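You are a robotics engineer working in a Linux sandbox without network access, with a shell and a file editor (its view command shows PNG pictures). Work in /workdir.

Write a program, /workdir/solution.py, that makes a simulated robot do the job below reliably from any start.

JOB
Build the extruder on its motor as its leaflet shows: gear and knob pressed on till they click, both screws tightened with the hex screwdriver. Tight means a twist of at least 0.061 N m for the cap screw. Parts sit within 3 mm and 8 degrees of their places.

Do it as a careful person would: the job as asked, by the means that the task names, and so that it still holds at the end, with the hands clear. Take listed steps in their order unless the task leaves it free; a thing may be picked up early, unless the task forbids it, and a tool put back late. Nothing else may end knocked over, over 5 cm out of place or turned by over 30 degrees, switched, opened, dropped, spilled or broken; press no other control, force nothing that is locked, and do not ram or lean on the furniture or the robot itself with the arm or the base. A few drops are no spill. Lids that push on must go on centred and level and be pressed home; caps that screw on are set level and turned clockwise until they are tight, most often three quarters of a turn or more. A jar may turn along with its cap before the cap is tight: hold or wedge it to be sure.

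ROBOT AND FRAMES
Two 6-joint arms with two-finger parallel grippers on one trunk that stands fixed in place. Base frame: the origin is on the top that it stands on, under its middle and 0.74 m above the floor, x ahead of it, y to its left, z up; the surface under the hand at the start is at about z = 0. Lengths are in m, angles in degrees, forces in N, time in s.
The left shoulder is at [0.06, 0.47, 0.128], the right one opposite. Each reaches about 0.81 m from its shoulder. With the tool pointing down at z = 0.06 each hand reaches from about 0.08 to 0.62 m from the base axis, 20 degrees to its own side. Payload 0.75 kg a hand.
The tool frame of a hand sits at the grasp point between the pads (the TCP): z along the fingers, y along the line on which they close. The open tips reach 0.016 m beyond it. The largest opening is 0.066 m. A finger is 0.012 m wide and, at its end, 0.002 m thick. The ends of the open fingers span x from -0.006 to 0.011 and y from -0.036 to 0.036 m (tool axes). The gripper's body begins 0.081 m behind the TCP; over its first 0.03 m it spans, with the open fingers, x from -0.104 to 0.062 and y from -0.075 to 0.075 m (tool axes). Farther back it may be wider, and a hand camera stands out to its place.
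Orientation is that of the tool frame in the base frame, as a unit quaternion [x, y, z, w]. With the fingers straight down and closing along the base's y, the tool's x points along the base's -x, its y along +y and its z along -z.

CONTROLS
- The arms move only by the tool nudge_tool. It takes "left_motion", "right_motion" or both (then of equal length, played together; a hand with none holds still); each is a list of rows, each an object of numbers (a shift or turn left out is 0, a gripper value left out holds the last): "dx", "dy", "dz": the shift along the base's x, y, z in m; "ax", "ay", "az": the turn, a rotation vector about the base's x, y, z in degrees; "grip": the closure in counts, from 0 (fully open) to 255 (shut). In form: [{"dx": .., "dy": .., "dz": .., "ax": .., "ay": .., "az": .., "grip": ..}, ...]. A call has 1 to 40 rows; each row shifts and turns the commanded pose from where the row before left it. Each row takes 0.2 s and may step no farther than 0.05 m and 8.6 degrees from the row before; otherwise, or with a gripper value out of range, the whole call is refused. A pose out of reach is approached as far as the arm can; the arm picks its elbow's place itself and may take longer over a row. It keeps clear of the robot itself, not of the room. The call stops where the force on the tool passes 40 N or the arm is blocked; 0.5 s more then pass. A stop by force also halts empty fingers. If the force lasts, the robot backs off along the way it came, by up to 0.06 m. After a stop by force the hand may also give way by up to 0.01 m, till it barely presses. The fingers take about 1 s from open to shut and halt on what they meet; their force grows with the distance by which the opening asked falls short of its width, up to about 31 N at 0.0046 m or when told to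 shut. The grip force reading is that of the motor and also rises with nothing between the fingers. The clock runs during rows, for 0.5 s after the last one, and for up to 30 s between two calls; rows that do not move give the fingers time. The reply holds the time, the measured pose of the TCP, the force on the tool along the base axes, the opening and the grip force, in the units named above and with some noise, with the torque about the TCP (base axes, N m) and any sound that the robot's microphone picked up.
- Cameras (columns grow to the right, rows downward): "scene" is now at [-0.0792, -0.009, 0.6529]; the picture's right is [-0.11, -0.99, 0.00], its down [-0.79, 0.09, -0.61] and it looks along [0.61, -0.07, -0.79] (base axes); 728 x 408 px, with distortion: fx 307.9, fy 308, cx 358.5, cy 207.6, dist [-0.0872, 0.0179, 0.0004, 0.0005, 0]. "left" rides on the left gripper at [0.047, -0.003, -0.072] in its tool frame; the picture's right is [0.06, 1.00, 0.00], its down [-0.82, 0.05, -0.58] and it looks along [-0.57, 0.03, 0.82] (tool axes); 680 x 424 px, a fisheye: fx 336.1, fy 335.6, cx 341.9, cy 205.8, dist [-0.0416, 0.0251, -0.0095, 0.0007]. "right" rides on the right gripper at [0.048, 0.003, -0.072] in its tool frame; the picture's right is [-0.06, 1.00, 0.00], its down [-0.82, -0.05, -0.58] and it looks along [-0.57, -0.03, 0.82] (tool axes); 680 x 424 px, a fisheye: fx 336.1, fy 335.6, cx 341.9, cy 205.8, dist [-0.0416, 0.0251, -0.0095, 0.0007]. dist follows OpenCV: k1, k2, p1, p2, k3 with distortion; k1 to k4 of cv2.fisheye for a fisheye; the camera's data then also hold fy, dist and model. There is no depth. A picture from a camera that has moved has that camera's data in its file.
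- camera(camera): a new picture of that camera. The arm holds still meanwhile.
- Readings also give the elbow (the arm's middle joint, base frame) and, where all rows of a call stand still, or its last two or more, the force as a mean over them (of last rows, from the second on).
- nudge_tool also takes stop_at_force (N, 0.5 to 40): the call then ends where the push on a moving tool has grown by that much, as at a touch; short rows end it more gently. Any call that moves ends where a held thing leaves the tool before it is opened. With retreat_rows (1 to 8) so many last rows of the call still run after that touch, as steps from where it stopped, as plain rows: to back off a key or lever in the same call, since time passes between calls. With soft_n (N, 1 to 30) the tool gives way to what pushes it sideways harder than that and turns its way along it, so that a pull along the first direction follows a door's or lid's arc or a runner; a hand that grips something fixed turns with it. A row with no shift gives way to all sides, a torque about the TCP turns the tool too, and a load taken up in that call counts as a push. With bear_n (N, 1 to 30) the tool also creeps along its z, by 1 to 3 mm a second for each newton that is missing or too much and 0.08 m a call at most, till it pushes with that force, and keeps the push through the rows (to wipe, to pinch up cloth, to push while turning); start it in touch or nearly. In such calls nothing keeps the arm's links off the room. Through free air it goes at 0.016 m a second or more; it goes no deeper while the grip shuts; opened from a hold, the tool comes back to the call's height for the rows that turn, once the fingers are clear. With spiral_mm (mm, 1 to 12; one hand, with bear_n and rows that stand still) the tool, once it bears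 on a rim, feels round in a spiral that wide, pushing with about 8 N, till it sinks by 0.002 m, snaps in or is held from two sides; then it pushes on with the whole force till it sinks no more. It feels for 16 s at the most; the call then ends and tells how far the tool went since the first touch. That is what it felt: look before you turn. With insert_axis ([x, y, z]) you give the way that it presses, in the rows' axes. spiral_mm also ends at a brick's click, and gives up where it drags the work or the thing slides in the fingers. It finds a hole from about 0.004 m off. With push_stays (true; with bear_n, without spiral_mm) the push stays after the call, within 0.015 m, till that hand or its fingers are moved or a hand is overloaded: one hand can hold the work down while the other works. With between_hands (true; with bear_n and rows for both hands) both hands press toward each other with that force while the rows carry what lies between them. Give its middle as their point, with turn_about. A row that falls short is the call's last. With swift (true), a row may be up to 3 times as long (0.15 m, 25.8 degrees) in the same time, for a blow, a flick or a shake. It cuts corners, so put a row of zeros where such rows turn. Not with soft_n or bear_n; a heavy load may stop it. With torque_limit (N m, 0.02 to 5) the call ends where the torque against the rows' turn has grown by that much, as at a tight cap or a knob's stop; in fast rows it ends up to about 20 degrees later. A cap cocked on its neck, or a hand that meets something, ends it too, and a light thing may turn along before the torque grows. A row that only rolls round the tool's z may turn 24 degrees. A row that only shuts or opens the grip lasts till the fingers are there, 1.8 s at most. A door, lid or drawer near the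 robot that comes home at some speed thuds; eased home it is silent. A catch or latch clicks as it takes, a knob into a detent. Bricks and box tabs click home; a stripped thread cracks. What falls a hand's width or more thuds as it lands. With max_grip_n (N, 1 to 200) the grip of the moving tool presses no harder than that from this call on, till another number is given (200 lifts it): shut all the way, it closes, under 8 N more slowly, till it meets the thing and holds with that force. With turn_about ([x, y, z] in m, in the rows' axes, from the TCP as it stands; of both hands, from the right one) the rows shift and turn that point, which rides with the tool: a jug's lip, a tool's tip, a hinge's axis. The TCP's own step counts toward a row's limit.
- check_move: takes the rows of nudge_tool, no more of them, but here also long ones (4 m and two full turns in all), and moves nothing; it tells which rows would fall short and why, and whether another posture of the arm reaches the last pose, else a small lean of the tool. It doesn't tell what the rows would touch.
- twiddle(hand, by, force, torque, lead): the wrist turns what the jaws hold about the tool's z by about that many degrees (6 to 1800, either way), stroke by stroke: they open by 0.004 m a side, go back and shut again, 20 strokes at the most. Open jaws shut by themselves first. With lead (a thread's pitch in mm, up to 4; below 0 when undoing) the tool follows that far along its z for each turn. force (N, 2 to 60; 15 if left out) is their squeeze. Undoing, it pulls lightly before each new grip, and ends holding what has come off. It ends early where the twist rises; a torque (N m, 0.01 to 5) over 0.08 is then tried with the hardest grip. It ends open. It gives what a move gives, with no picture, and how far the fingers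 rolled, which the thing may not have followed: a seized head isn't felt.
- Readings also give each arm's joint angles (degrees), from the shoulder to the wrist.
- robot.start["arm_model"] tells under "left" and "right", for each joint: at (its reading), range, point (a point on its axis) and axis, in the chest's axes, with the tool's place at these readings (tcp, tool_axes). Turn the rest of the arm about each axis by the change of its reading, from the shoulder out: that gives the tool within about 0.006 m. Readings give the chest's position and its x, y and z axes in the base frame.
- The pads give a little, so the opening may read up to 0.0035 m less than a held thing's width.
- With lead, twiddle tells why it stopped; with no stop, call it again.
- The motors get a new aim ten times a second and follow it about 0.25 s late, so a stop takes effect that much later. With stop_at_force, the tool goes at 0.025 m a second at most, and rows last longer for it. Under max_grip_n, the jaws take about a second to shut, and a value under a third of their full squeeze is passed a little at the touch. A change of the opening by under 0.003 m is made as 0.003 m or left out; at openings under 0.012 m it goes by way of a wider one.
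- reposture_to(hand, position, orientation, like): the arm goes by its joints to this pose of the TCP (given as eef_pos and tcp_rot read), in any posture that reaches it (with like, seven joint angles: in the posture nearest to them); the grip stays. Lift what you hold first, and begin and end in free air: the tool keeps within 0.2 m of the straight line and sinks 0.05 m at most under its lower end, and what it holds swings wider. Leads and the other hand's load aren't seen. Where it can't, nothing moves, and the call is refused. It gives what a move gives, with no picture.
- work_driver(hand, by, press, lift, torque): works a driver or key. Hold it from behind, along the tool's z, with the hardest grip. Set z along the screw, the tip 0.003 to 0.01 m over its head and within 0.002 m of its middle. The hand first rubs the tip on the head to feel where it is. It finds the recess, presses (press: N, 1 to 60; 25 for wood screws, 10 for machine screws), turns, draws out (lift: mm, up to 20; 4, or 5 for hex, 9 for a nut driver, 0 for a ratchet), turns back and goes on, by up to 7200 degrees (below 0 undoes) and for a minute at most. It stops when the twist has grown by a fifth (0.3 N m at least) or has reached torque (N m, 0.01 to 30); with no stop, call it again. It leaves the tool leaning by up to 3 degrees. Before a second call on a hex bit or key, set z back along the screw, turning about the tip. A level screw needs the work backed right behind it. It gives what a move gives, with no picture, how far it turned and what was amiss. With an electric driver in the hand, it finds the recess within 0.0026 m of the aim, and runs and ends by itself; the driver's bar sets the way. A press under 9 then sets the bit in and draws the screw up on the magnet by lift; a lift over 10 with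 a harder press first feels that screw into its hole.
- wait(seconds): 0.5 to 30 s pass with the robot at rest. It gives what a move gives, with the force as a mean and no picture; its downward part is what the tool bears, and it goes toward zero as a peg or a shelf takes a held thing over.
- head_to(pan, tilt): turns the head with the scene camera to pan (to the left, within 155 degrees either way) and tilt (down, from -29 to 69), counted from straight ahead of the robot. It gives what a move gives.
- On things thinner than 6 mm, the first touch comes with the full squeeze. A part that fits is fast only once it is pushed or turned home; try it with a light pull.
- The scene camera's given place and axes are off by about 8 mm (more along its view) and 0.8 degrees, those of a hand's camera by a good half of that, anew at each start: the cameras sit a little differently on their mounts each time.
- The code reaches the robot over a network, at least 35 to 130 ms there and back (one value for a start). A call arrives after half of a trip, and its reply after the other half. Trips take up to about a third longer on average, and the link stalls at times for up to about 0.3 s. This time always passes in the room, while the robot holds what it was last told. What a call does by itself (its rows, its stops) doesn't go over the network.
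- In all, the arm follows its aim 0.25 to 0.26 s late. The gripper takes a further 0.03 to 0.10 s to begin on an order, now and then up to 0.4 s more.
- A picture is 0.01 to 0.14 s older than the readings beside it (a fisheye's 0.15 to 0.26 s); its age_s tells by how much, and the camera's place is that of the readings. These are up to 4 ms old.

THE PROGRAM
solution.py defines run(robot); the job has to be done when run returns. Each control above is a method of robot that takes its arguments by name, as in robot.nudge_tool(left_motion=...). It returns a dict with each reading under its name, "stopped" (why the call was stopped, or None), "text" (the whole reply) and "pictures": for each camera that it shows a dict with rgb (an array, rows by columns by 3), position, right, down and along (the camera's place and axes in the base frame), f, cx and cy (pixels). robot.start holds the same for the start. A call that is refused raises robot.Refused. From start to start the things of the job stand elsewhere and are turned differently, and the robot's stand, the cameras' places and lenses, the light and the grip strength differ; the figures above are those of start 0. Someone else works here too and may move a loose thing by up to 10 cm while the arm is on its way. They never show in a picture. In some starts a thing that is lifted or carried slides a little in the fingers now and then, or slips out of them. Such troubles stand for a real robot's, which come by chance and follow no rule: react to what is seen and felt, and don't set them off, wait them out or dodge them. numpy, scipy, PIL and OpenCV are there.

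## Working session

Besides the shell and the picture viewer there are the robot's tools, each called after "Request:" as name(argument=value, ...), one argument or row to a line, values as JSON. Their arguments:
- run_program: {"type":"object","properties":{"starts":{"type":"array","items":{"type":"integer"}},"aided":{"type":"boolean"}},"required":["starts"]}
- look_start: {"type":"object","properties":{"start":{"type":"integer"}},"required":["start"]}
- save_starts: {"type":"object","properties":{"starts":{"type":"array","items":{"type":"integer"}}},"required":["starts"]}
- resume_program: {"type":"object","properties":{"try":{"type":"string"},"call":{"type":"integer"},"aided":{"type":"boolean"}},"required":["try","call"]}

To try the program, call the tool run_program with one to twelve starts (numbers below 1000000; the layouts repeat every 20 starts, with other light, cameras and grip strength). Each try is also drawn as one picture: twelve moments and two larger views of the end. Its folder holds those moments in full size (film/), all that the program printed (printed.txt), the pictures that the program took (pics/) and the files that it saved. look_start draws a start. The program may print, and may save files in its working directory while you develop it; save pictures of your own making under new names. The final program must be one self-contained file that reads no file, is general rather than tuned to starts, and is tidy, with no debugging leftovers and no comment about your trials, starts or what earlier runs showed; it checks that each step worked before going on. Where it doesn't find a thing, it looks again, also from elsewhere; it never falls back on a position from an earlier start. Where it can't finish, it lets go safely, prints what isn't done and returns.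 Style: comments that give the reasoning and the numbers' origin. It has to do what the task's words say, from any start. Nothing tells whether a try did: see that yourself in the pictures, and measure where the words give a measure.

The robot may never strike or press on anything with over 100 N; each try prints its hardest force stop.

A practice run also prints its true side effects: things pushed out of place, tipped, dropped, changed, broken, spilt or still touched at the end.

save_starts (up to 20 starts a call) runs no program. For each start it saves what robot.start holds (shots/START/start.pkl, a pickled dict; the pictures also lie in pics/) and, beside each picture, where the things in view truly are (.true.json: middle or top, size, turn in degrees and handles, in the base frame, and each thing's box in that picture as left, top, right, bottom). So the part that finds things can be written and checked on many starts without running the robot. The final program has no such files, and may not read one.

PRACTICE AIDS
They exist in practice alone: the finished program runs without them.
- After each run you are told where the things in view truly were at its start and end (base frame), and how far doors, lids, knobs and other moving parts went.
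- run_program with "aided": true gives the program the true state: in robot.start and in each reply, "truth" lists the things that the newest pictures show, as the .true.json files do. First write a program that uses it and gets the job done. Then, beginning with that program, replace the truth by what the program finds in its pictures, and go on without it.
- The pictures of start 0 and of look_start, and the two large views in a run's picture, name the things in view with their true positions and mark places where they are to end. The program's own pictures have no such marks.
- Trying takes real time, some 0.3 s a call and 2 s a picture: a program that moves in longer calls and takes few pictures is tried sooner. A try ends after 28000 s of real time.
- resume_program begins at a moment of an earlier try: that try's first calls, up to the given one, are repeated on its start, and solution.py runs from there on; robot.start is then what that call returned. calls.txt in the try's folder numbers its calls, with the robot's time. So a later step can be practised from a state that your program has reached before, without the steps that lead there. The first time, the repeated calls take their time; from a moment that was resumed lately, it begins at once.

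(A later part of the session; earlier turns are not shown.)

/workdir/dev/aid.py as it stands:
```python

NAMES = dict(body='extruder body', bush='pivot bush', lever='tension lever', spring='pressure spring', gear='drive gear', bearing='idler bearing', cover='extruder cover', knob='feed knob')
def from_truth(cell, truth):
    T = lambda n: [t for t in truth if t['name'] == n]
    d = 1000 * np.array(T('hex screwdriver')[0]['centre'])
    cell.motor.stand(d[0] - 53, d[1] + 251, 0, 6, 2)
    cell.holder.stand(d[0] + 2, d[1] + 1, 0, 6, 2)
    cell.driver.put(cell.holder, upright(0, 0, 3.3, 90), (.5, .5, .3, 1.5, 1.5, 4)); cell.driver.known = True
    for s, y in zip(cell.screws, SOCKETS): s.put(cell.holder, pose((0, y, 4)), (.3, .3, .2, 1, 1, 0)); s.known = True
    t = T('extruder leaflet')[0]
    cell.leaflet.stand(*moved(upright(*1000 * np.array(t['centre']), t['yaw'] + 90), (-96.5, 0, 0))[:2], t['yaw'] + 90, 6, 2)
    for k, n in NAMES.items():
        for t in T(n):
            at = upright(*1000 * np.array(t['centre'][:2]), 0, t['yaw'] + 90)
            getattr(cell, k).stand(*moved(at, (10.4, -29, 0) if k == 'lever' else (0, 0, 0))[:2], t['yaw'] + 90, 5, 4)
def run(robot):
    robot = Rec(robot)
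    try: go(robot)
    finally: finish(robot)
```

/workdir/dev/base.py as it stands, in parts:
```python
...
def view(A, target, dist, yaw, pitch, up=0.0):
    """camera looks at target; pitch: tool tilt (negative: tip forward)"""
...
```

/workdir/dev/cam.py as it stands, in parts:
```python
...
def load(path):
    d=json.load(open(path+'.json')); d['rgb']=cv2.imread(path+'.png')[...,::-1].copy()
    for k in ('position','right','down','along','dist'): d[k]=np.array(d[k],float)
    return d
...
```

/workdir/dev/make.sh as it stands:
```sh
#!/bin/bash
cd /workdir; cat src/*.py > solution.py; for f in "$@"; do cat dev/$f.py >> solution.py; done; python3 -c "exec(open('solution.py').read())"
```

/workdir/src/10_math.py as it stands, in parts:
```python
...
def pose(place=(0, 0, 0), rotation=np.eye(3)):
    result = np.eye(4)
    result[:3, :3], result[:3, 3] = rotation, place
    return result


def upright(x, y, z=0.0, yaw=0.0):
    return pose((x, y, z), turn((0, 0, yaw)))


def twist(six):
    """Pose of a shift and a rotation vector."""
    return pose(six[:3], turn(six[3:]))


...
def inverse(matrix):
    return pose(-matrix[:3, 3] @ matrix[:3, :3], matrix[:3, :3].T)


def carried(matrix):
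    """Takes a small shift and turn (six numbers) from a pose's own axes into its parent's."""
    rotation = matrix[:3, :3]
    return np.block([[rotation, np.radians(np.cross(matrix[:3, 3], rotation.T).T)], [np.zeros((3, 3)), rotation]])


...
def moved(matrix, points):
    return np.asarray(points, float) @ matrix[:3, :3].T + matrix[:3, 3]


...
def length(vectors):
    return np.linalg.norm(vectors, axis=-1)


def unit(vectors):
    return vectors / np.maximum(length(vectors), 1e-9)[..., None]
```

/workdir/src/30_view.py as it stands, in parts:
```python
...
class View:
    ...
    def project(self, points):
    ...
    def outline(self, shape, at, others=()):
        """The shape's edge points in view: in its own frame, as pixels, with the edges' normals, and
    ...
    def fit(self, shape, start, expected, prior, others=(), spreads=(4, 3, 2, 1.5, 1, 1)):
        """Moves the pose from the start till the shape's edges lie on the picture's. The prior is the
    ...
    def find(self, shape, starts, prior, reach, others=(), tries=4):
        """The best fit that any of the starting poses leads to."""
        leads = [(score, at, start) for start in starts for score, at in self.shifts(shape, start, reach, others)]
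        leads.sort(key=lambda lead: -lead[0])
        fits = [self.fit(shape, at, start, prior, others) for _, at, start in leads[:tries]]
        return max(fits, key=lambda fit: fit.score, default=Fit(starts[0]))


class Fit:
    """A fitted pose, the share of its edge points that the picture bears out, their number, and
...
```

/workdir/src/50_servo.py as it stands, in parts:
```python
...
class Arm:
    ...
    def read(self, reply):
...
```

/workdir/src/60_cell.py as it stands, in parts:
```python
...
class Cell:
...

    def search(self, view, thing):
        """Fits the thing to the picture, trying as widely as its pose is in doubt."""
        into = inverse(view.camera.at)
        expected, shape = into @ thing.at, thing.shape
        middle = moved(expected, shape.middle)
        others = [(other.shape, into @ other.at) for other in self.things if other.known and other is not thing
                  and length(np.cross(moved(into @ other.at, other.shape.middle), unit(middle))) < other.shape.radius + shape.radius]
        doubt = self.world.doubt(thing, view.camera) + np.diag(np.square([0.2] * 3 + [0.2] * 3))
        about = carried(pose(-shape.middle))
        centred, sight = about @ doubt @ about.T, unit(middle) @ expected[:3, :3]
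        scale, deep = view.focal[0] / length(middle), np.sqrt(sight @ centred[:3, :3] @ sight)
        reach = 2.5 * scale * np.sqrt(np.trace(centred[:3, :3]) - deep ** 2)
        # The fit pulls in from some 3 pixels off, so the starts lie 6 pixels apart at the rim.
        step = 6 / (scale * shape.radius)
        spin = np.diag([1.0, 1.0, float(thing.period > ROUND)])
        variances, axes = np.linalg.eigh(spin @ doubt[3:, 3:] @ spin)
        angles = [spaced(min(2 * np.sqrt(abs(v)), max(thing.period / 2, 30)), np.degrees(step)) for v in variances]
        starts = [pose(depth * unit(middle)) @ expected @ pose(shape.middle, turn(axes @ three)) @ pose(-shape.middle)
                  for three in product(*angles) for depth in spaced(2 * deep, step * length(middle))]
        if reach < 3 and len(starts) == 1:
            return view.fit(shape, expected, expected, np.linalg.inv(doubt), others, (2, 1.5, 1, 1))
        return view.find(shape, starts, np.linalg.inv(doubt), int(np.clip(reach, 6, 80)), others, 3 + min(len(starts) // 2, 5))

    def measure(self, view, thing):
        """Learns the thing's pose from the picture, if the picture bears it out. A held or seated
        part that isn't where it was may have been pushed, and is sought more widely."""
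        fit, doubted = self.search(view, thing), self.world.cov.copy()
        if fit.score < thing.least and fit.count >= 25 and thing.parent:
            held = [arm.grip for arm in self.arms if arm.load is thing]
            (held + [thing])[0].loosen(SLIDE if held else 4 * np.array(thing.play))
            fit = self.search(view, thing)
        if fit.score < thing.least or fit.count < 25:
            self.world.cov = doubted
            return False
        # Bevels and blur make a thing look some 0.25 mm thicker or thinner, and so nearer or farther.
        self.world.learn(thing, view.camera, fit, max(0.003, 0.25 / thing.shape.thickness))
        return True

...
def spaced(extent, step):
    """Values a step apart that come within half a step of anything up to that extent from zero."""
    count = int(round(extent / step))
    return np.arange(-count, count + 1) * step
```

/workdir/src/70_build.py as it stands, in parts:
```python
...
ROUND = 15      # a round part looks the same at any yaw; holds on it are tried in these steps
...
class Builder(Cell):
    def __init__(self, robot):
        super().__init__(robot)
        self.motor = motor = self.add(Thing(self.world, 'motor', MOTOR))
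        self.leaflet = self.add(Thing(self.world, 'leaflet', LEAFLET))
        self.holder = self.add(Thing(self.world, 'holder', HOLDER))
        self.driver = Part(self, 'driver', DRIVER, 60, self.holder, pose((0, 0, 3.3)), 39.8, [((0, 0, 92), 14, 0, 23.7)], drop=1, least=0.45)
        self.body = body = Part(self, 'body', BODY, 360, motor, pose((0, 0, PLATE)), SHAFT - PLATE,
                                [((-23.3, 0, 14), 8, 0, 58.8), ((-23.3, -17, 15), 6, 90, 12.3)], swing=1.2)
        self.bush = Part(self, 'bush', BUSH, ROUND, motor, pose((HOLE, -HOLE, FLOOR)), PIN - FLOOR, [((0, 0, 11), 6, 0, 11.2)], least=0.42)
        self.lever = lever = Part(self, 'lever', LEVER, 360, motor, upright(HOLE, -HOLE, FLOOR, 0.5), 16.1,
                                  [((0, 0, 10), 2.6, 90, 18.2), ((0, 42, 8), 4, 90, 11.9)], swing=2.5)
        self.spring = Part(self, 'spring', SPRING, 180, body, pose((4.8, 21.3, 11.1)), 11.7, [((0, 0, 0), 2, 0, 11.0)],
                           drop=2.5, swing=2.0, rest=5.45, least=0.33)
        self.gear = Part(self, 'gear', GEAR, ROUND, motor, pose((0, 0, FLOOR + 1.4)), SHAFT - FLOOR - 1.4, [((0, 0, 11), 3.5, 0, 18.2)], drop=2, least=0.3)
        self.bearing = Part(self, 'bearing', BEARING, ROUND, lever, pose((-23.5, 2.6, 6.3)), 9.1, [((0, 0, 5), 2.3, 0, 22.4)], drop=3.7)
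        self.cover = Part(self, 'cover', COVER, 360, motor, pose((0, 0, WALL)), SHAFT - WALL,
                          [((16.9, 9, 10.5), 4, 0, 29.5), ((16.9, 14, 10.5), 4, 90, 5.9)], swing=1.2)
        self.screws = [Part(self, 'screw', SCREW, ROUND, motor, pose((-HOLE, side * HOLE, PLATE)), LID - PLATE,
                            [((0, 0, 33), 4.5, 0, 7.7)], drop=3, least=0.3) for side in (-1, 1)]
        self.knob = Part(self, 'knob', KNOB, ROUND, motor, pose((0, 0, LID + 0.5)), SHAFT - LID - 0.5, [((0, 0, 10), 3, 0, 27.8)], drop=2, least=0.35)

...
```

View /workdir/dev/a.png

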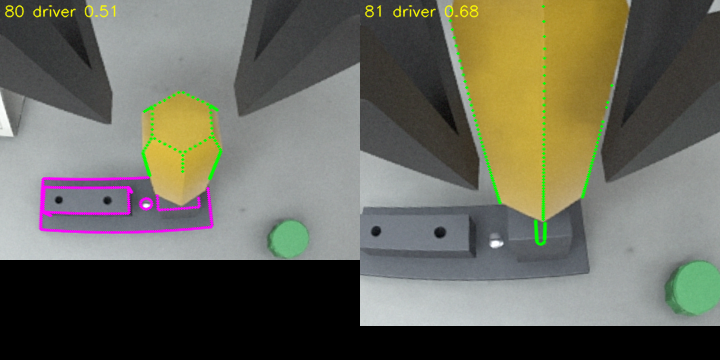

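```bash
cd /workdir/dev; python3 - <<'E'
import pickle,numpy as np
log,S=pickle.load(open('../runs/015_start0/log.pkl','rb'))
for i in range(40,52):
    n,kw,r=log[i]
    print(i+1,n,len(kw.get('left_motion',[])),r['time'],r.get('left_eef_pos'),r.get('left_width'),r.get('left_finger_force'),r.get('left_wrist_force'),r.get('heard'),r['stopped'])
print(list(r.keys()))
E
grep -h "grip \[\|held" ../runs/01[2-5]*/log.txt | awk '{$1="";$2="";print}' | cut -c1-60 | awk 'length>0' | python3 -c "
import sys,re
for l in sys.stdin:
    v=[float(x) for x in re.findall(r'-?\d+\.\d*',l.split('[')[1].split(']')[0])] if '[' in l else []
    if len(v)==6 and (abs(v[4])>3 or abs(v[2])>1.5 or abs(v[0])>1.5): print(l.strip())" | head -20; python3 show.py 015_start0 12:body:1 13::1
```

```text
t95 p14] grip [-0.59 -0.03 0.48 0. -4.67 -0.12] doubt [1.1
t102 p15] grip [-0.06 0.05 -0.74 -0.27 -3.17 0. ] doubt [0
p47] grip [-1.6 -0.13 -0.03 0.13 -1.51 0.03] doubt [0.2 0.
p27] held [-0.6 -0.02 -1.91 1.8 0.45 0.14] 17.00
p29] grip [-0.37 0.01 -2.39 1.89 0.82 0.22] doubt [0.19 0.
p30] grip [-0.27 0.02 -2.41 1.85 2.23 0.3 ] doubt [0.18 0.
p57] grip [ 0.35 -0.09 -0.49 -0.1 -5.13 0.02] doubt [0.21
p58] grip [ 0.33 -0.1 -0.57 -0.07 -8.32 0.02] doubt [0.21
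p59] grip [ 0.33 -0.1 -0.61 -0.07 -9. 0.02] doubt [0.21 0.
p60] grip [ 0.32 -0.1 -0.63 -0.05 -10.86 0.02] doubt [0.2
p61] grip [ 0.33 -0.1 -0.67 -0.03 -11.48 0.02] doubt [0.2
p62] grip [ 0.33 -0.09 -0.68 -0.01 -11.68 0.01] doubt [0.1
p63] grip [ 0.32 -0.09 -0.72 0.03 -13.36 0.01] doubt [0.19Traceback (most recent call last):
  File "<stdin>", line 5, in <module>
KeyError: 'time'
```

View /workdir/runs/015_start0/film.png

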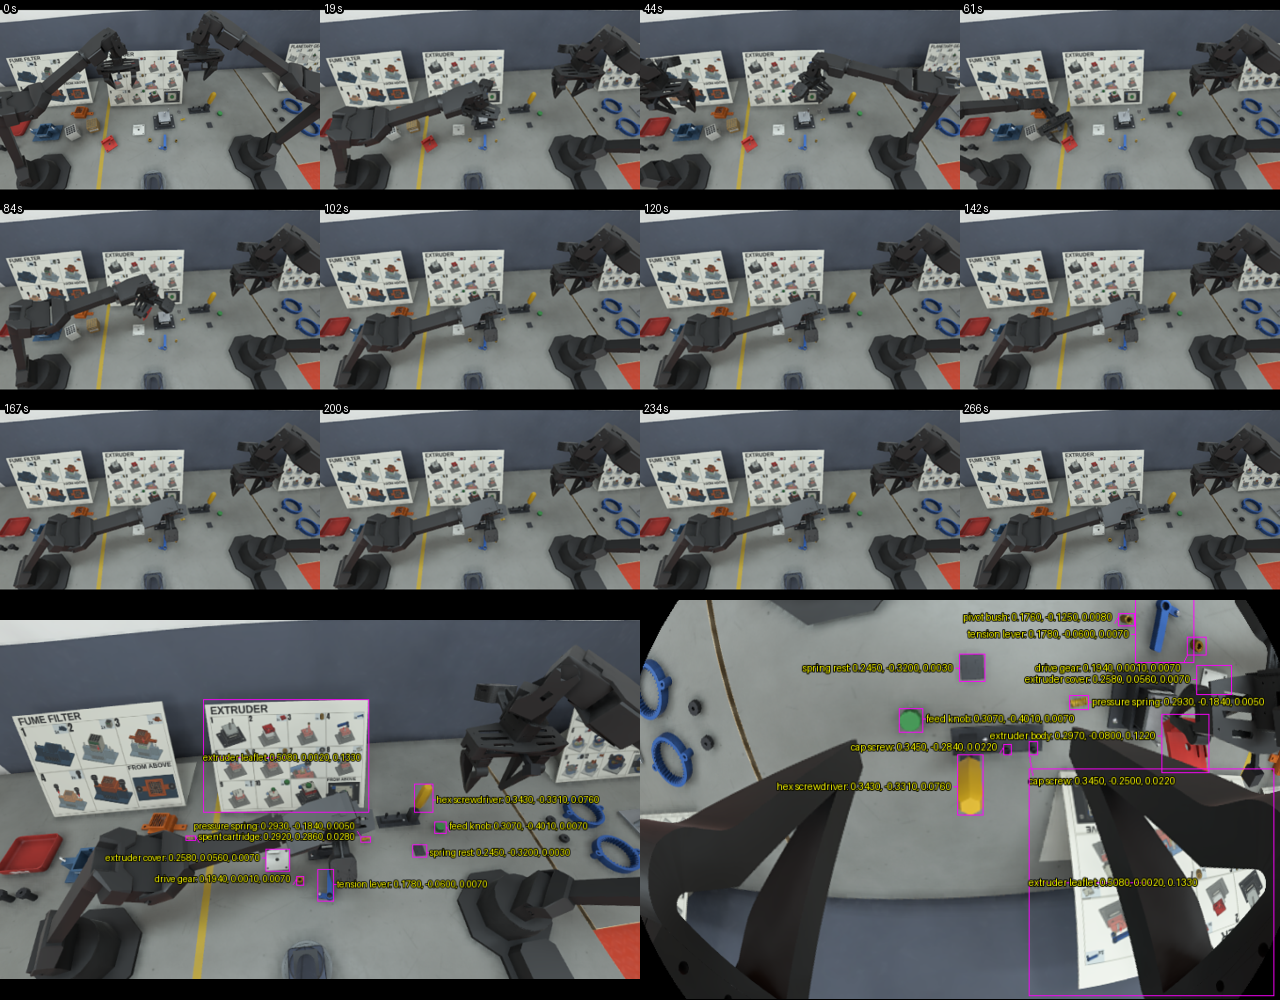

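```bash
cd /workdir/dev; python3 - <<'E'
import pickle,numpy as np
log,S=pickle.load(open('../runs/015_start0/log.pkl','rb'))
for i in range(40,52):
    n,kw,r=log[i]
    if n!='camera': print(i+1,n,len(kw.get('left_motion',[])),r['time'],r.get('left_eef_pos'),r.get('left_width'),r.get('left_finger_force'),r.get('left_wrist_force'),r.get('heard'),r['stopped'])
print(list(r.keys()))
print(np.array([[1000*x[k] for k in ('dx','dy','dz')]+[x[k] for k in ('ax','ay','az')] for x in log[45][1]['left_motion']]).round(0))
E
```

```text
42 nudge_tool 1 72.1 [0.2186, 0.2124, 0.0191] 0.0578 31.3 [0.0, 0.6, 3.4] None None
43 nudge_tool 4 73.5 [0.2194, 0.2128, 0.0466] 0.0578 31.2 [-0.2, -0.1, -4.4] None None
44 wait 0 74.6 [0.2195, 0.2127, 0.0469] 0.0578 30.8 [-0.4, -0.1, -4.0] None None
46 nudge_tool 40 83.5 [0.2876, 0.0038, 0.1341] 0.0578 30.7 [-3.8, 9.0, -2.3] None None
47 nudge_tool 14 87.0 [0.2838, -0.0697, 0.1376] 0.0578 30.9 [1.4, 11.4, -0.3] None None
48 wait 0 88.0 [0.2838, -0.0701, 0.1376] 0.0578 30.7 [1.0, 11.3, 0.9] None None
50 nudge_tool 4 90.0 [0.2893, -0.07, 0.1309] 0.0578 30.8 [7.3, -3.1, 9.5] None None
51 nudge_tool 7 92.0 [0.2889, -0.0705, 0.1312] 0.0578 30.9 [7.8, -7.9, 9.0] None None
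52 nudge_tool 7 94.0 [0.2244, -0.09, 0.1157] 0.0578 30.7 [0.0, -8.6, 4.4] None None
['stopped', 'text', 'time', 'left_eef_pos', 'left_tcp_rot', 'left_wrist_force', 'left_moment', 'left_width', 'left_finger_force', 'left_joint angles', 'left_elbow', 'right_eef_pos', 'right_tcp_rot', 'right_wrist_force', 'right_moment', 'right_width', 'right_finger_force', 'right_joint angles', 'right_elbow', "left joints allow a turn about the tool's z of", 'chest position', 'chest axes', 'head pan, tilt', 'truth']
[[ 1.  1. 10.  0.  0. -0.]
 [-0.  0. 18.  0. -0.  0.]
 [-1.  1. 22.  0. -0.  0.]
 [-0.  0. 18.  0. -0.  0.]
 [-0.  0.  9.  0. -0.  0.]
 [ 2. -5. -6.  0. -0. -4.]
 [ 3. -4.  1. -1. -1. -4.]
 [ 3. -4.  1. -1. -1. -4.]
 [ 4. -5.  1. -1. -1. -4.]
 [ 4. -5.  1. -1. -1. -4.]
 [ 4. -5.  1. -1. -1. -4.]
 [ 3. -6.  1. -1. -1. -4.]
 [ 3. -6.  1. -1. -1. -4.]
 [ 3. -6.  1. -1. -1. -4.]
 [ 3. -6.  1. -1. -1. -4.]
 [ 3. -6.  1. -0. -1. -4.]
 [ 3. -6.  1. -0. -1. -4.]
 [ 3. -6.  1. -0. -1. -4.]
 [ 3. -6.  1. -0. -1. -4.]
 [ 3. -6.  1. -0. -1. -4.]
 [ 2. -6.  1. -0. -1. -4.]
 [ 2. -6.  0. -0. -1. -4.]
 [ 2. -6.  0. -0. -1. -4.]
 [ 2. -6.  0. -0. -1. -4.]
 [ 2. -6.  0. -0. -1. -4.]
 [ 2. -6.  0. -0. -1. -4.]
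 [ 2. -6.  0.  0. -1. -4.]
 [ 1. -7.  0.  0. -1. -4.]
 [ 1. -7.  0.  0. -1. -4.]
 [ 1. -7.  0.  0. -1. -4.]
 [ 1. -7.  0.  0. -1. -4.]
 [ 1. -7.  0.  0. -1. -4.]
 [ 1. -7.  0.  0. -1. -4.]
 [ 0. -7.  0.  0. -1. -4.]
 [ 0. -7.  0.  0. -1. -4.]
 [ 0. -6.  0.  0. -1. -4.]
 [-0. -6.  0.  1. -1. -4.]
 [-0. -6.  0.  1. -1. -4.]
 [-0. -6.  0.  1. -1. -4.]
 [-1. -6.  0.  1. -1. -4.]]
```

```bash
cd /workdir/dev; python3 - <<'E'
import cv2,numpy as np
ims=[]
for s in range(20):
    im=cv2.imread(f'../shots/{s}/pics/000_scene.png'); im=cv2.resize(im[90:408,60:696],(318,159),interpolation=cv2.INTER_AREA); cv2.putText(im,str(s),(4,14),0,0.5,(0,255,255),1); ims.append(im)
cv2.imwrite('a.png',np.vstack([np.hstack(ims[i:i+4]) for i in range(0,20,4)]))
E
```

```text
(no output)
```

View /workdir/dev/a.png

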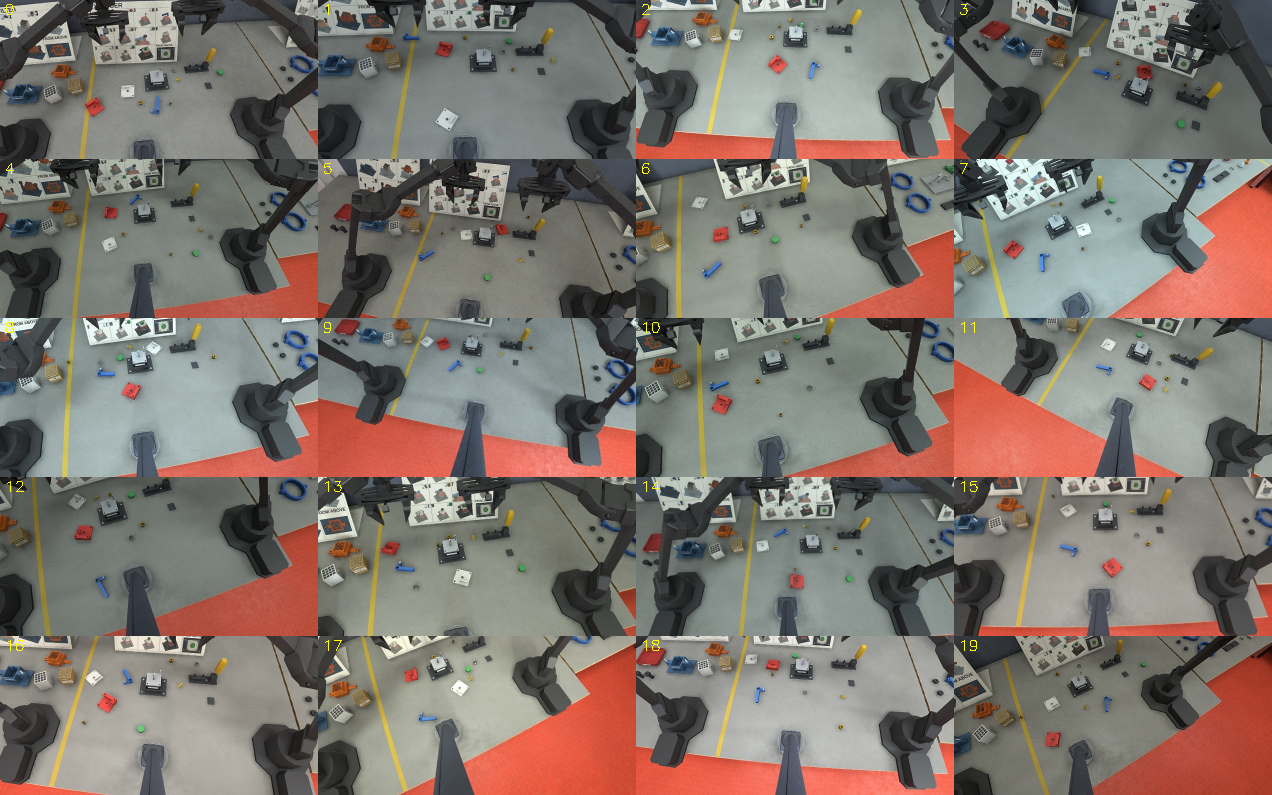

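```bash
cd /workdir; python3 - <<'E'
import re
p='src/60_cell.py'; s=open(p).read()
a=s.index('    def search(self'); b=s.index('    def measure(self')
s=s[:a]+'''    def search(self, view, thing):
        """Fits the thing to the picture, trying as widely as its pose is in doubt."""
        into = inverse(view.camera.at)
        expected, shape = into @ thing.at, thing.shape
        sight = unit(moved(expected, shape.middle))
        others = [(other.shape, into @ other.at) for other in self.things if other.known and other is not thing
                  and length(np.cross(moved(into @ other.at, other.shape.middle), sight)) < other.shape.radius + shape.radius]
        points, pixels, _, _ = view.outline(shape, expected, others)
        if len(points) < 8:
            return Fit(expected)
        middle = points.mean(0)
        sight, about = moved(expected, middle), carried(pose(-middle))
        doubt = self.world.doubt(thing, view.camera) + 0.04 * np.eye(6)
        centred, along = about @ doubt @ about.T, unit(sight) @ expected[:3, :3]
        deep = np.sqrt(along @ centred[:3, :3] @ along)
        reach = 2.5 * view.focal[0] / length(sight) * np.sqrt(np.trace(centred[:3, :3]) - deep ** 2)
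        spin = np.diag([1.0, 1.0, float(thing.period > ROUND)])
        variances, axes = np.linalg.eigh(spin @ doubt[3:, 3:] @ spin)
        changed = lambda change: expected @ pose(middle) @ twist(change) @ pose(-middle)

        def tries(way, extent):
            # The fit pulls in from some 3 pixels off, so the starts lie 6 pixels apart.
            shift = view.project(moved(changed(way), points)) - pixels
            return np.outer(spaced(extent, 6 / length(shift - shift.mean(0)).max()), way)

        ways = [tries(np.r_[0, 0, 0, axis], min(2 * np.sqrt(abs(variance)), max(thing.period / 2, 30)))
                for variance, axis in zip(variances, axes.T)] + [tries(np.r_[along, 0, 0, 0], 2 * deep)]
        starts = [changed(sum(changes)) for changes in product(*ways)]
        if reach < 3 and len(starts) == 1:
            return view.fit(shape, expected, expected, np.linalg.inv(doubt), others, (2, 1.5, 1, 1))
        return view.find(shape, starts, np.linalg.inv(doubt), int(np.clip(reach, 6, 80)), others, 3 + min(len(starts) // 2, 5))

'''+s[b:]
open(p,'w').write(s)
p='src/70_build.py'; s=open(p).read()
s=s.replace("[((0, 0, 92), 14, 0, 23.7)], drop=1, least=0.45)","[((0, 0, 92), 14, 0, 27.0)], drop=1, least=0.33)")
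open(p,'w').write(s)
p='dev/aid.py'; s=open(p).read()
s=s.replace("upright(0, 0, 3.3, 90), (.5, .5, .3, 1.5, 1.5, 4))","upright(0, 0, 3.3, 0), (.5, .5, .3, 1.5, 1.5, 15))")
open(p,'w').write(s)
E
dev/make.sh wrap aid exp6
```

```text
(no output)
```

Request:
run_program(
  starts=[14,0,5],
  aided=true,
)

```text
start 14: the program crashed; ended at 815 s after 528 calls; force stops 0; side effects: none; picture: runs/016_start14/film.png
truly, at the start (base frame, m): extruder body middle [0.111, -0.047, 0.011], turned 175.0 degrees; pivot bush middle [0.168, -0.043, 0.008], turned -167.0 degrees; tension lever middle [0.366, 0.018, 0.007], turned -56.0 degrees; idler bearing middle [0.399, -0.238, 0.004], turned 71.0 degrees; extruder cover middle [0.3, 0.117, 0.007], turned -80.0 degrees; pressure spring middle [0.416, -0.114, 0.005], turned 3.0 degrees; cap screw middle [0.345, -0.3, 0.022], turned 90.0 degrees; cap screw middle [0.345, -0.334, 0.022], turned 90.0 degrees; drive gear middle [0.271, -0.252, 0.007], turned 74.0 degrees; feed knob middle [0.112, -0.281, 0.007], turned -35.0 degrees; hex screwdriver middle [0.343, -0.381, 0.076], turned -90.0 degrees; spent cartridge middle [0.292, 0.235, 0.028], turned -78.0 degrees; extruder leaflet middle [0.567, -0.076, 0.133], turned -90.0 degrees; spring rest middle [0.245, -0.37, 0.003], turned -90.0 degrees; fan hood middle [0.39, 0.33, 0.02], turned -96.0 degrees; new cartridge middle [0.261, 0.333, 0.028], turned -155.0 degrees
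truly, at the end (base frame, m): extruder body middle [0.29, -0.13, 0.071], turned -90.0 degrees; pivot bush middle [0.313, -0.154, 0.074], turned 129.0 degrees; tension lever middle [0.303, -0.125, 0.073], turned -91.0 degrees; idler bearing middle [0.289, -0.151, 0.075], turned 148.0 degrees; extruder cover middle [0.29, -0.13, 0.089], turned -90.0 degrees; pressure spring middle [0.294, -0.109, 0.071], turned -90.0 degrees; cap screw middle [0.267, -0.153, 0.077], turned 89.0 degrees; cap screw middle [0.266, -0.106, 0.077], turned 43.0 degrees; feed knob middle [0.112, -0.281, 0.007], turned -35.0 degrees; hex screwdriver middle [0.343, -0.381, 0.076], turned -90.0 degrees; spring rest middle [0.245, -0.37, 0.003], turned -90.0 degrees; new cartridge middle [0.261, 0.333, 0.028], turned -155.0 degrees; spent cartridge middle [0.292, 0.235, 0.028], turned -78.0 degrees; filter tub middle [0.28, 0.49, 0.033], turned -90.0 degrees; fan hood middle [0.39, 0.33, 0.02], turned -96.0 degrees; extruder leaflet middle [0.567, -0.076, 0.133], turned -90.0 degrees
Traceback (most recent call last):
  File "solution.py", line 1297, in run
    try: go(robot)
         ~~^^^^^^^
  File "solution.py", line 1318, in go
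    if not cell.take(d, plan): raise RuntimeError('driver')
                               ^^^^^^^^^^^^^^^^^^^^^^^^^^^^
RuntimeError: driver

start 0: the program crashed; ended at 56 s after 32 calls; force stops 0; side effects: none; picture: runs/016_start0/film.png
truly, at the start (base frame, m): extruder body middle [0.194, 0.198, 0.011], turned 122.0 degrees; pivot bush middle [0.176, -0.125, 0.008], turned -98.0 degrees; tension lever middle [0.178, -0.06, 0.007], turned 172.0 degrees; idler bearing middle [0.347, -0.175, 0.004], turned 35.0 degrees; extruder cover middle [0.258, 0.056, 0.007], turned -93.0 degrees; pressure spring middle [0.293, -0.184, 0.005], turned 12.0 degrees; cap screw middle [0.345, -0.25, 0.022], turned 90.0 degrees; cap screw middle [0.345, -0.284, 0.022], turned 90.0 degrees; drive gear middle [0.194, 0.001, 0.007], turned -158.0 degrees; feed knob middle [0.307, -0.401, 0.007], turned 174.0 degrees; hex screwdriver middle [0.343, -0.331, 0.076], turned -90.0 degrees; extruder leaflet middle [0.508, 0.002, 0.133], turned -94.0 degrees; spent cartridge middle [0.292, 0.286, 0.028], turned -78.0 degrees; spring rest middle [0.245, -0.32, 0.003], turned -90.0 degrees; fan hood middle [0.39, 0.38, 0.02], turned -96.0 degrees; new cartridge middle [0.261, 0.383, 0.028], turned -155.0 degrees
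truly, at the end (base frame, m): extruder body middle [0.123, 0.202, 0.011], turned 116.0 degrees; pivot bush middle [0.176, -0.125, 0.008], turned -98.0 degrees; tension lever middle [0.178, -0.06, 0.007], turned 172.0 degrees; idler bearing middle [0.347, -0.175, 0.004], turned 35.0 degrees; extruder cover middle [0.258, 0.056, 0.007], turned -93.0 degrees; pressure spring middle [0.293, -0.184, 0.005], turned 12.0 degrees; cap screw middle [0.345, -0.25, 0.022], turned 90.0 degrees; cap screw middle [0.345, -0.284, 0.022], turned 90.0 degrees; drive gear middle [0.194, 0.001, 0.007], turned -158.0 degrees; feed knob middle [0.307, -0.401, 0.007], turned 174.0 degrees; spent cartridge middle [0.292, 0.286, 0.028], turned -78.0 degrees; new cartridge middle [0.261, 0.383, 0.028], turned -155.0 degrees; fan hood middle [0.39, 0.38, 0.02], turned -96.0 degrees; hex screwdriver middle [0.343, -0.331, 0.076], turned -90.0 degrees; spring rest middle [0.245, -0.32, 0.003], turned -90.0 degrees; filter tub middle [0.28, 0.54, 0.033], turned -90.0 degrees
Traceback (most recent call last):
  File "solution.py", line 1297, in run
    try: go(robot)
         ~~^^^^^^^
  File "solution.py", line 1310, in go
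    do(part)
    ~~^^^^^^
  File "solution.py", line 1307, in do
    if plan.cost == np.inf or not cell.take(part, plan) or not cell.insert(part, plan): raise RuntimeError('failed ' + part.name)
                                                                                        ^^^^^^^^^^^^^^^^^^^^^^^^^^^^^^^^^^^^^^^^^
RuntimeError: failed body

start 5: the program crashed; ended at 1153 s after 666 calls; force stops 0; side effects: none; picture: runs/016_start5/film.png
truly, at the start (base frame, m): extruder body middle [0.414, -0.122, 0.011], turned -161.0 degrees; pivot bush middle [0.336, 0.194, 0.008], turned 156.0 degrees; tension lever middle [0.207, 0.241, 0.007], turned 134.0 degrees; idler bearing middle [0.378, 0.144, 0.004], turned 22.0 degrees; extruder cover middle [0.35, 0.065, 0.007], turned -163.0 degrees; pressure spring middle [0.246, -0.211, 0.005], turned 21.0 degrees; cap screw middle [0.395, -0.2, 0.022], turned 90.0 degrees; cap screw middle [0.395, -0.234, 0.022], turned 90.0 degrees; drive gear middle [0.525, -0.276, 0.007], turned -105.0 degrees; feed knob middle [0.144, -0.06, 0.007], turned -67.0 degrees; hex screwdriver middle [0.393, -0.281, 0.076], turned -90.0 degrees; extruder leaflet middle [0.569, 0.098, 0.133], turned -90.0 degrees; spring rest middle [0.295, -0.27, 0.003], turned -90.0 degrees; spent cartridge middle [0.342, 0.335, 0.028], turned -78.0 degrees; new cartridge middle [0.311, 0.433, 0.028], turned -155.0 degrees; fan hood middle [0.44, 0.43, 0.02], turned -96.0 degrees
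truly, at the end (base frame, m): extruder body middle [0.34, -0.03, 0.071], turned -90.0 degrees; tension lever middle [0.354, -0.025, 0.073], turned -91.0 degrees; idler bearing middle [0.34, -0.05, 0.076], turned 14.0 degrees; extruder cover middle [0.341, -0.03, 0.089], turned -91.0 degrees; cap screw middle [0.317, -0.053, 0.077], turned 94.0 degrees; cap screw middle [0.317, -0.007, 0.077], turned -25.0 degrees; feed knob middle [0.144, -0.06, 0.007], turned -67.0 degrees; spring rest middle [0.295, -0.27, 0.003], turned -90.0 degrees; spent cartridge middle [0.342, 0.335, 0.028], turned -78.0 degrees; new cartridge middle [0.311, 0.433, 0.028], turned -155.0 degrees; fan hood middle [0.44, 0.43, 0.02], turned -96.0 degrees; filter tub middle [0.33, 0.59, 0.033], turned -90.0 degrees; extruder leaflet middle [0.569, 0.098, 0.133], turned -90.0 degrees
Traceback (most recent call last):
  File "solution.py", line 1297, in run
    try: go(robot)
         ~~^^^^^^^
  File "solution.py", line 1321, in go
    do(cell.knob); cell.press(cell.knob)
    ~~^^^^^^^^^^^
  File "solution.py", line 1307, in do
    if plan.cost == np.inf or not cell.take(part, plan) or not cell.insert(part, plan): raise RuntimeError('failed ' + part.name)
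                                                                                        ^^^^^^^^^^^^^^^^^^^^^^^^^^^^^^^^^^^^^^^^^
RuntimeError: failed knob
```

```bash
cd /workdir; tail -7 runs/016_start14/log.txt | cut -c1-150; echo; grep -n -A60 'took driver' runs/016_start5/log.txt | grep -v 'see \(motor\|body\|lever\|cover\)' | sed 's/  */ /g' | cut -c1-420 | head -70
```

```text
[524 t809 p78]    see body 0.00 0 [-0.  0.  0. -0.  0. -0.]
[524 t809 p78]    see lever 0.53 56 [-0.01 -0.42 -0.12 -0.02 -0.01  0.95]
[524 t809 p78]    see screw 0.96 53 [ 0.28  0.27  0.03 -0.08  0.07 -0.01]
[524 t809 p78] placed screw True [ 0.24  0.23  0.03 -0.04  0.03  0.  ]
[528 t815 p79]    see holder 0.68 404 [-0.19  1.35  0.39  0.34 -0.01 -0.06]
[528 t815 p79]    see driver 0.14 59 [-0.09 -0.1  -0.    1.89 -1.74  0.32]
[528 t815 p79]    see driver 0.14 59 [-0.61 -0.65 -0.01  1.67 -1.55  0.67]

320:[584 t919 p84] took driver [-0.53 -0.25 0.48 -0.04 -0.03 0.32] width 26.70
321-[587 t922 p85] see driver 0.42 159 [-0.76 0.02 1.32 -0.08 0.39 1.28]
322-[587 t922 p85] held [-0.1 0.04 -0.12 0.03 0.32 -0.63] 26.70
327-[590 t927 p86] see screw 0.96 47 [ 0.04 -0.01 -0.02 0.01 0.01 0. ]
328-[590 t927 p86] see driver 0.63 159 [ 0.51 0.69 1.18 0.32 -0.26 0.11]
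329-[596 t939 p86] settled 5 [-0.59 0.3 0.97]
334-[598 t940 p87] see screw 0.96 47 [ 0.05 0.02 0.01 -0. 0.02 0. ]
335-[598 t940 p87] see driver 0.58 155 [ 0.79 1.08 1.12 0.65 -0.47 0.15]
336-[602 t949 p87] settled 4 [-0.54 -0.22 -0.55]
337-[602 t949 p87] driver grip [-0.82 0.02 -0.48 0.13 -0.47 -0.78] stretch 558.28 [57.85 27.79 57.28 1.26 95.25 2.68]
338-[603 t977 p87] ! work_driver the bit has slid off the head | turned: 25.0 / stopped: the bit has slid off the head
339-[603 t977 p87] driven [ 34.51 -11.75 1.28] 40.31
344-[608 t981 p89] see screw 0.86 65 [ 0.08 -0.27 3.86 0.04 0.03 0.02]
345-[608 t981 p89] screw at [-23.34 -23.69 58.71]
351-[611 t987 p90] see screw 0.61 52 [-0.17 -0.16 -0.46 0.05 -0.07 0.01]
352-[611 t987 p90] see driver 0.22 187 [-0.53 0.49 -0.73 0.68 1.43 0.13]
353-[611 t987 p90] see driver 0.31 118 [ 3.06 7.42 3.53 7.03 -1.52 0.57]
354-[616 t998 p90] settled 4 [0.42 0.93 0.63]
359-[618 t999 p91] see screw 0.44 41 [-0.15 -0.05 -0.13 0.02 -0.07 0.01]
360-[618 t999 p91] see driver 0.25 149 [-1.46 -1.91 1.82 -0.84 0.48 0.02]
361-[618 t999 p91] see driver 0.32 143 [ 0.93 2.05 2.97 4.17 -0.34 0.53]
362-[621 t1007 p91] settled 3 [-0.2 0.02 -0.34]
363-[621 t1007 p91] driver grip [-0.82 0.02 -0.48 0.13 -0.47 -0.78] stretch 594.80 [ 60.52 41.43 33.57 1.2 105.36 2.27]
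364-[622 t1082 p91] ! work_driver None | turned: 44.0
365-[622 t1082 p91] driven [ -5.39 -9.31 -11.34] 0.97
366-[625 t1094 p92] ! work_driver the bit has left its recess | turned: 142.0 / stopped: the bit has left its recess
367-[625 t1094 p92] driven [ 14.75 -8.49 -16.31] 2.55
373-[630 t1098 p94] see screw 0.51 41 [ 0.21 0.26 2.04 -0.05 0.04 -0.01]
374-[630 t1098 p94] screw at [-23.27 23.57 55.98]
375-[633 t1104 p95] see holder 0.67 397 [-0.17 0.39 0.91 0.35 0.03 0. ]
376-[633 t1104 p95] see driver 0.34 149 [-5.48 -0.31 2.07 -0.04 3.12 -0.03]
377-[640 t1117 p95] settled 6 [-0.82 -0.41 0.71]
378-[642 t1118 p96] see holder 0.70 396 [ 0.06 0.1 1.03 0.28 0. -0.05]
379-[642 t1118 p96] see driver 0.36 148 [-3.2 0.11 1.92 0.22 1.54 0.07]
380-[642 t1118 p96] grip [-0.29 -0.12 -0.85 0.28 2.74 -0.76] doubt [0.73 0.18 0.7 0.15 0.42 0.25]
```

```bash
cd /workdir/dev; python3 show.py 016_start5 87:driver:1 88::1 89:screw:1 91:driver:1 92::1 93::1; python3 - <<'E'
import pickle
log,S=pickle.load(open('../runs/016_start5/log.pkl','rb'))
for i in (601,602,620,621,624):
    n,kw,r=log[i]; print(i+1,n,*[r[k] for k in ('right_eef_pos','right_tcp_rot','right_wrist_force','right_moment','right_width','right_joint angles')])
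print(log[602][2]['text'][:1500])
E
```

```text
602 nudge_tool [0.3174, -0.0522, 0.1915] [-0.464, 0.886, 0.008, -0.008] [4.8, 9.4, 1.5] [-0.16, 0.02, 0.04] 0.0267 [57.9, 28.0, 0.0, 57.0, 1.2, 95.4, 2.6]
603 work_driver [0.2949, -0.0605, 0.166] [0.139, 0.933, -0.004, 0.333] [-0.7, -1.3, -3.3] [0.1, -0.04, 0.1] 0.0254 [75.5, 18.6, 0.0, 85.2, -40.1, 76.0, 102.4]
621 nudge_tool [0.3183, -0.0049, 0.1912] [-0.489, 0.872, 0.007, -0.008] [6.0, 12.2, 3.3] [-0.11, 0.02, 0.0] 0.0254 [60.5, 41.7, 0.0, 33.2, 1.3, 105.6, 2.2]
622 work_driver [0.3122, -0.0181, 0.1751] [0.444, 0.896, -0.004, -0.005] [-0.5, -1.8, -1.4] [-0.13, 0.02, -0.01] 0.0233 [60.6, 35.2, 0.0, 47.9, 0.6, 97.4, 113.3]
625 work_driver [0.3334, -0.0204, 0.1701] [0.084, 0.996, 0.024, -0.008] [-4.7, -7.3, -3.7] [-0.01, -0.08, 0.03] 0.0233 [58.0, 35.0, 0.0, 49.2, 2.0, 93.8, 67.7]
time: 977.4
left_eef_pos: [0.2008, 0.3291, 0.3]
left_tcp_rot: [0.016, 1.0, -0.01, 0.01]
left_wrist_force: [0.3, 0.8, 0.6]
left_moment: [0.0, -0.01, -0.01]
left_width: 0.0659
left_finger_force: 0.1
left_joint angles: [45.0, -29.4, 0.0, 103.7, 0.0, 104.0, 43.2]
left_elbow: [-0.007, 0.5379, 0.419]
right_eef_pos: [0.2949, -0.0605, 0.166]
right_tcp_rot: [0.139, 0.933, -0.004, 0.333]
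right_wrist_force: [-0.7, -1.3, -3.3]
right_moment: [0.1, -0.04, 0.1]
right_width: 0.0254
right_finger_force: 29.2
right_joint angles: [75.5, 18.6, 0.0, 85.2, -40.1, 76.0, 102.4]
right_elbow: [0.0981, -0.3229, 0.3929]
chest position: [0.0, 0.0, 0.128]
chest axes: [[1.0, 0.0, 0.0], [0.0, 1.0, 0.0], [0.0, 0.0, 1.0]]
head pan, tilt: [8.7, 50.4]
turned: 25.0
stopped: the bit has slid off the head
```

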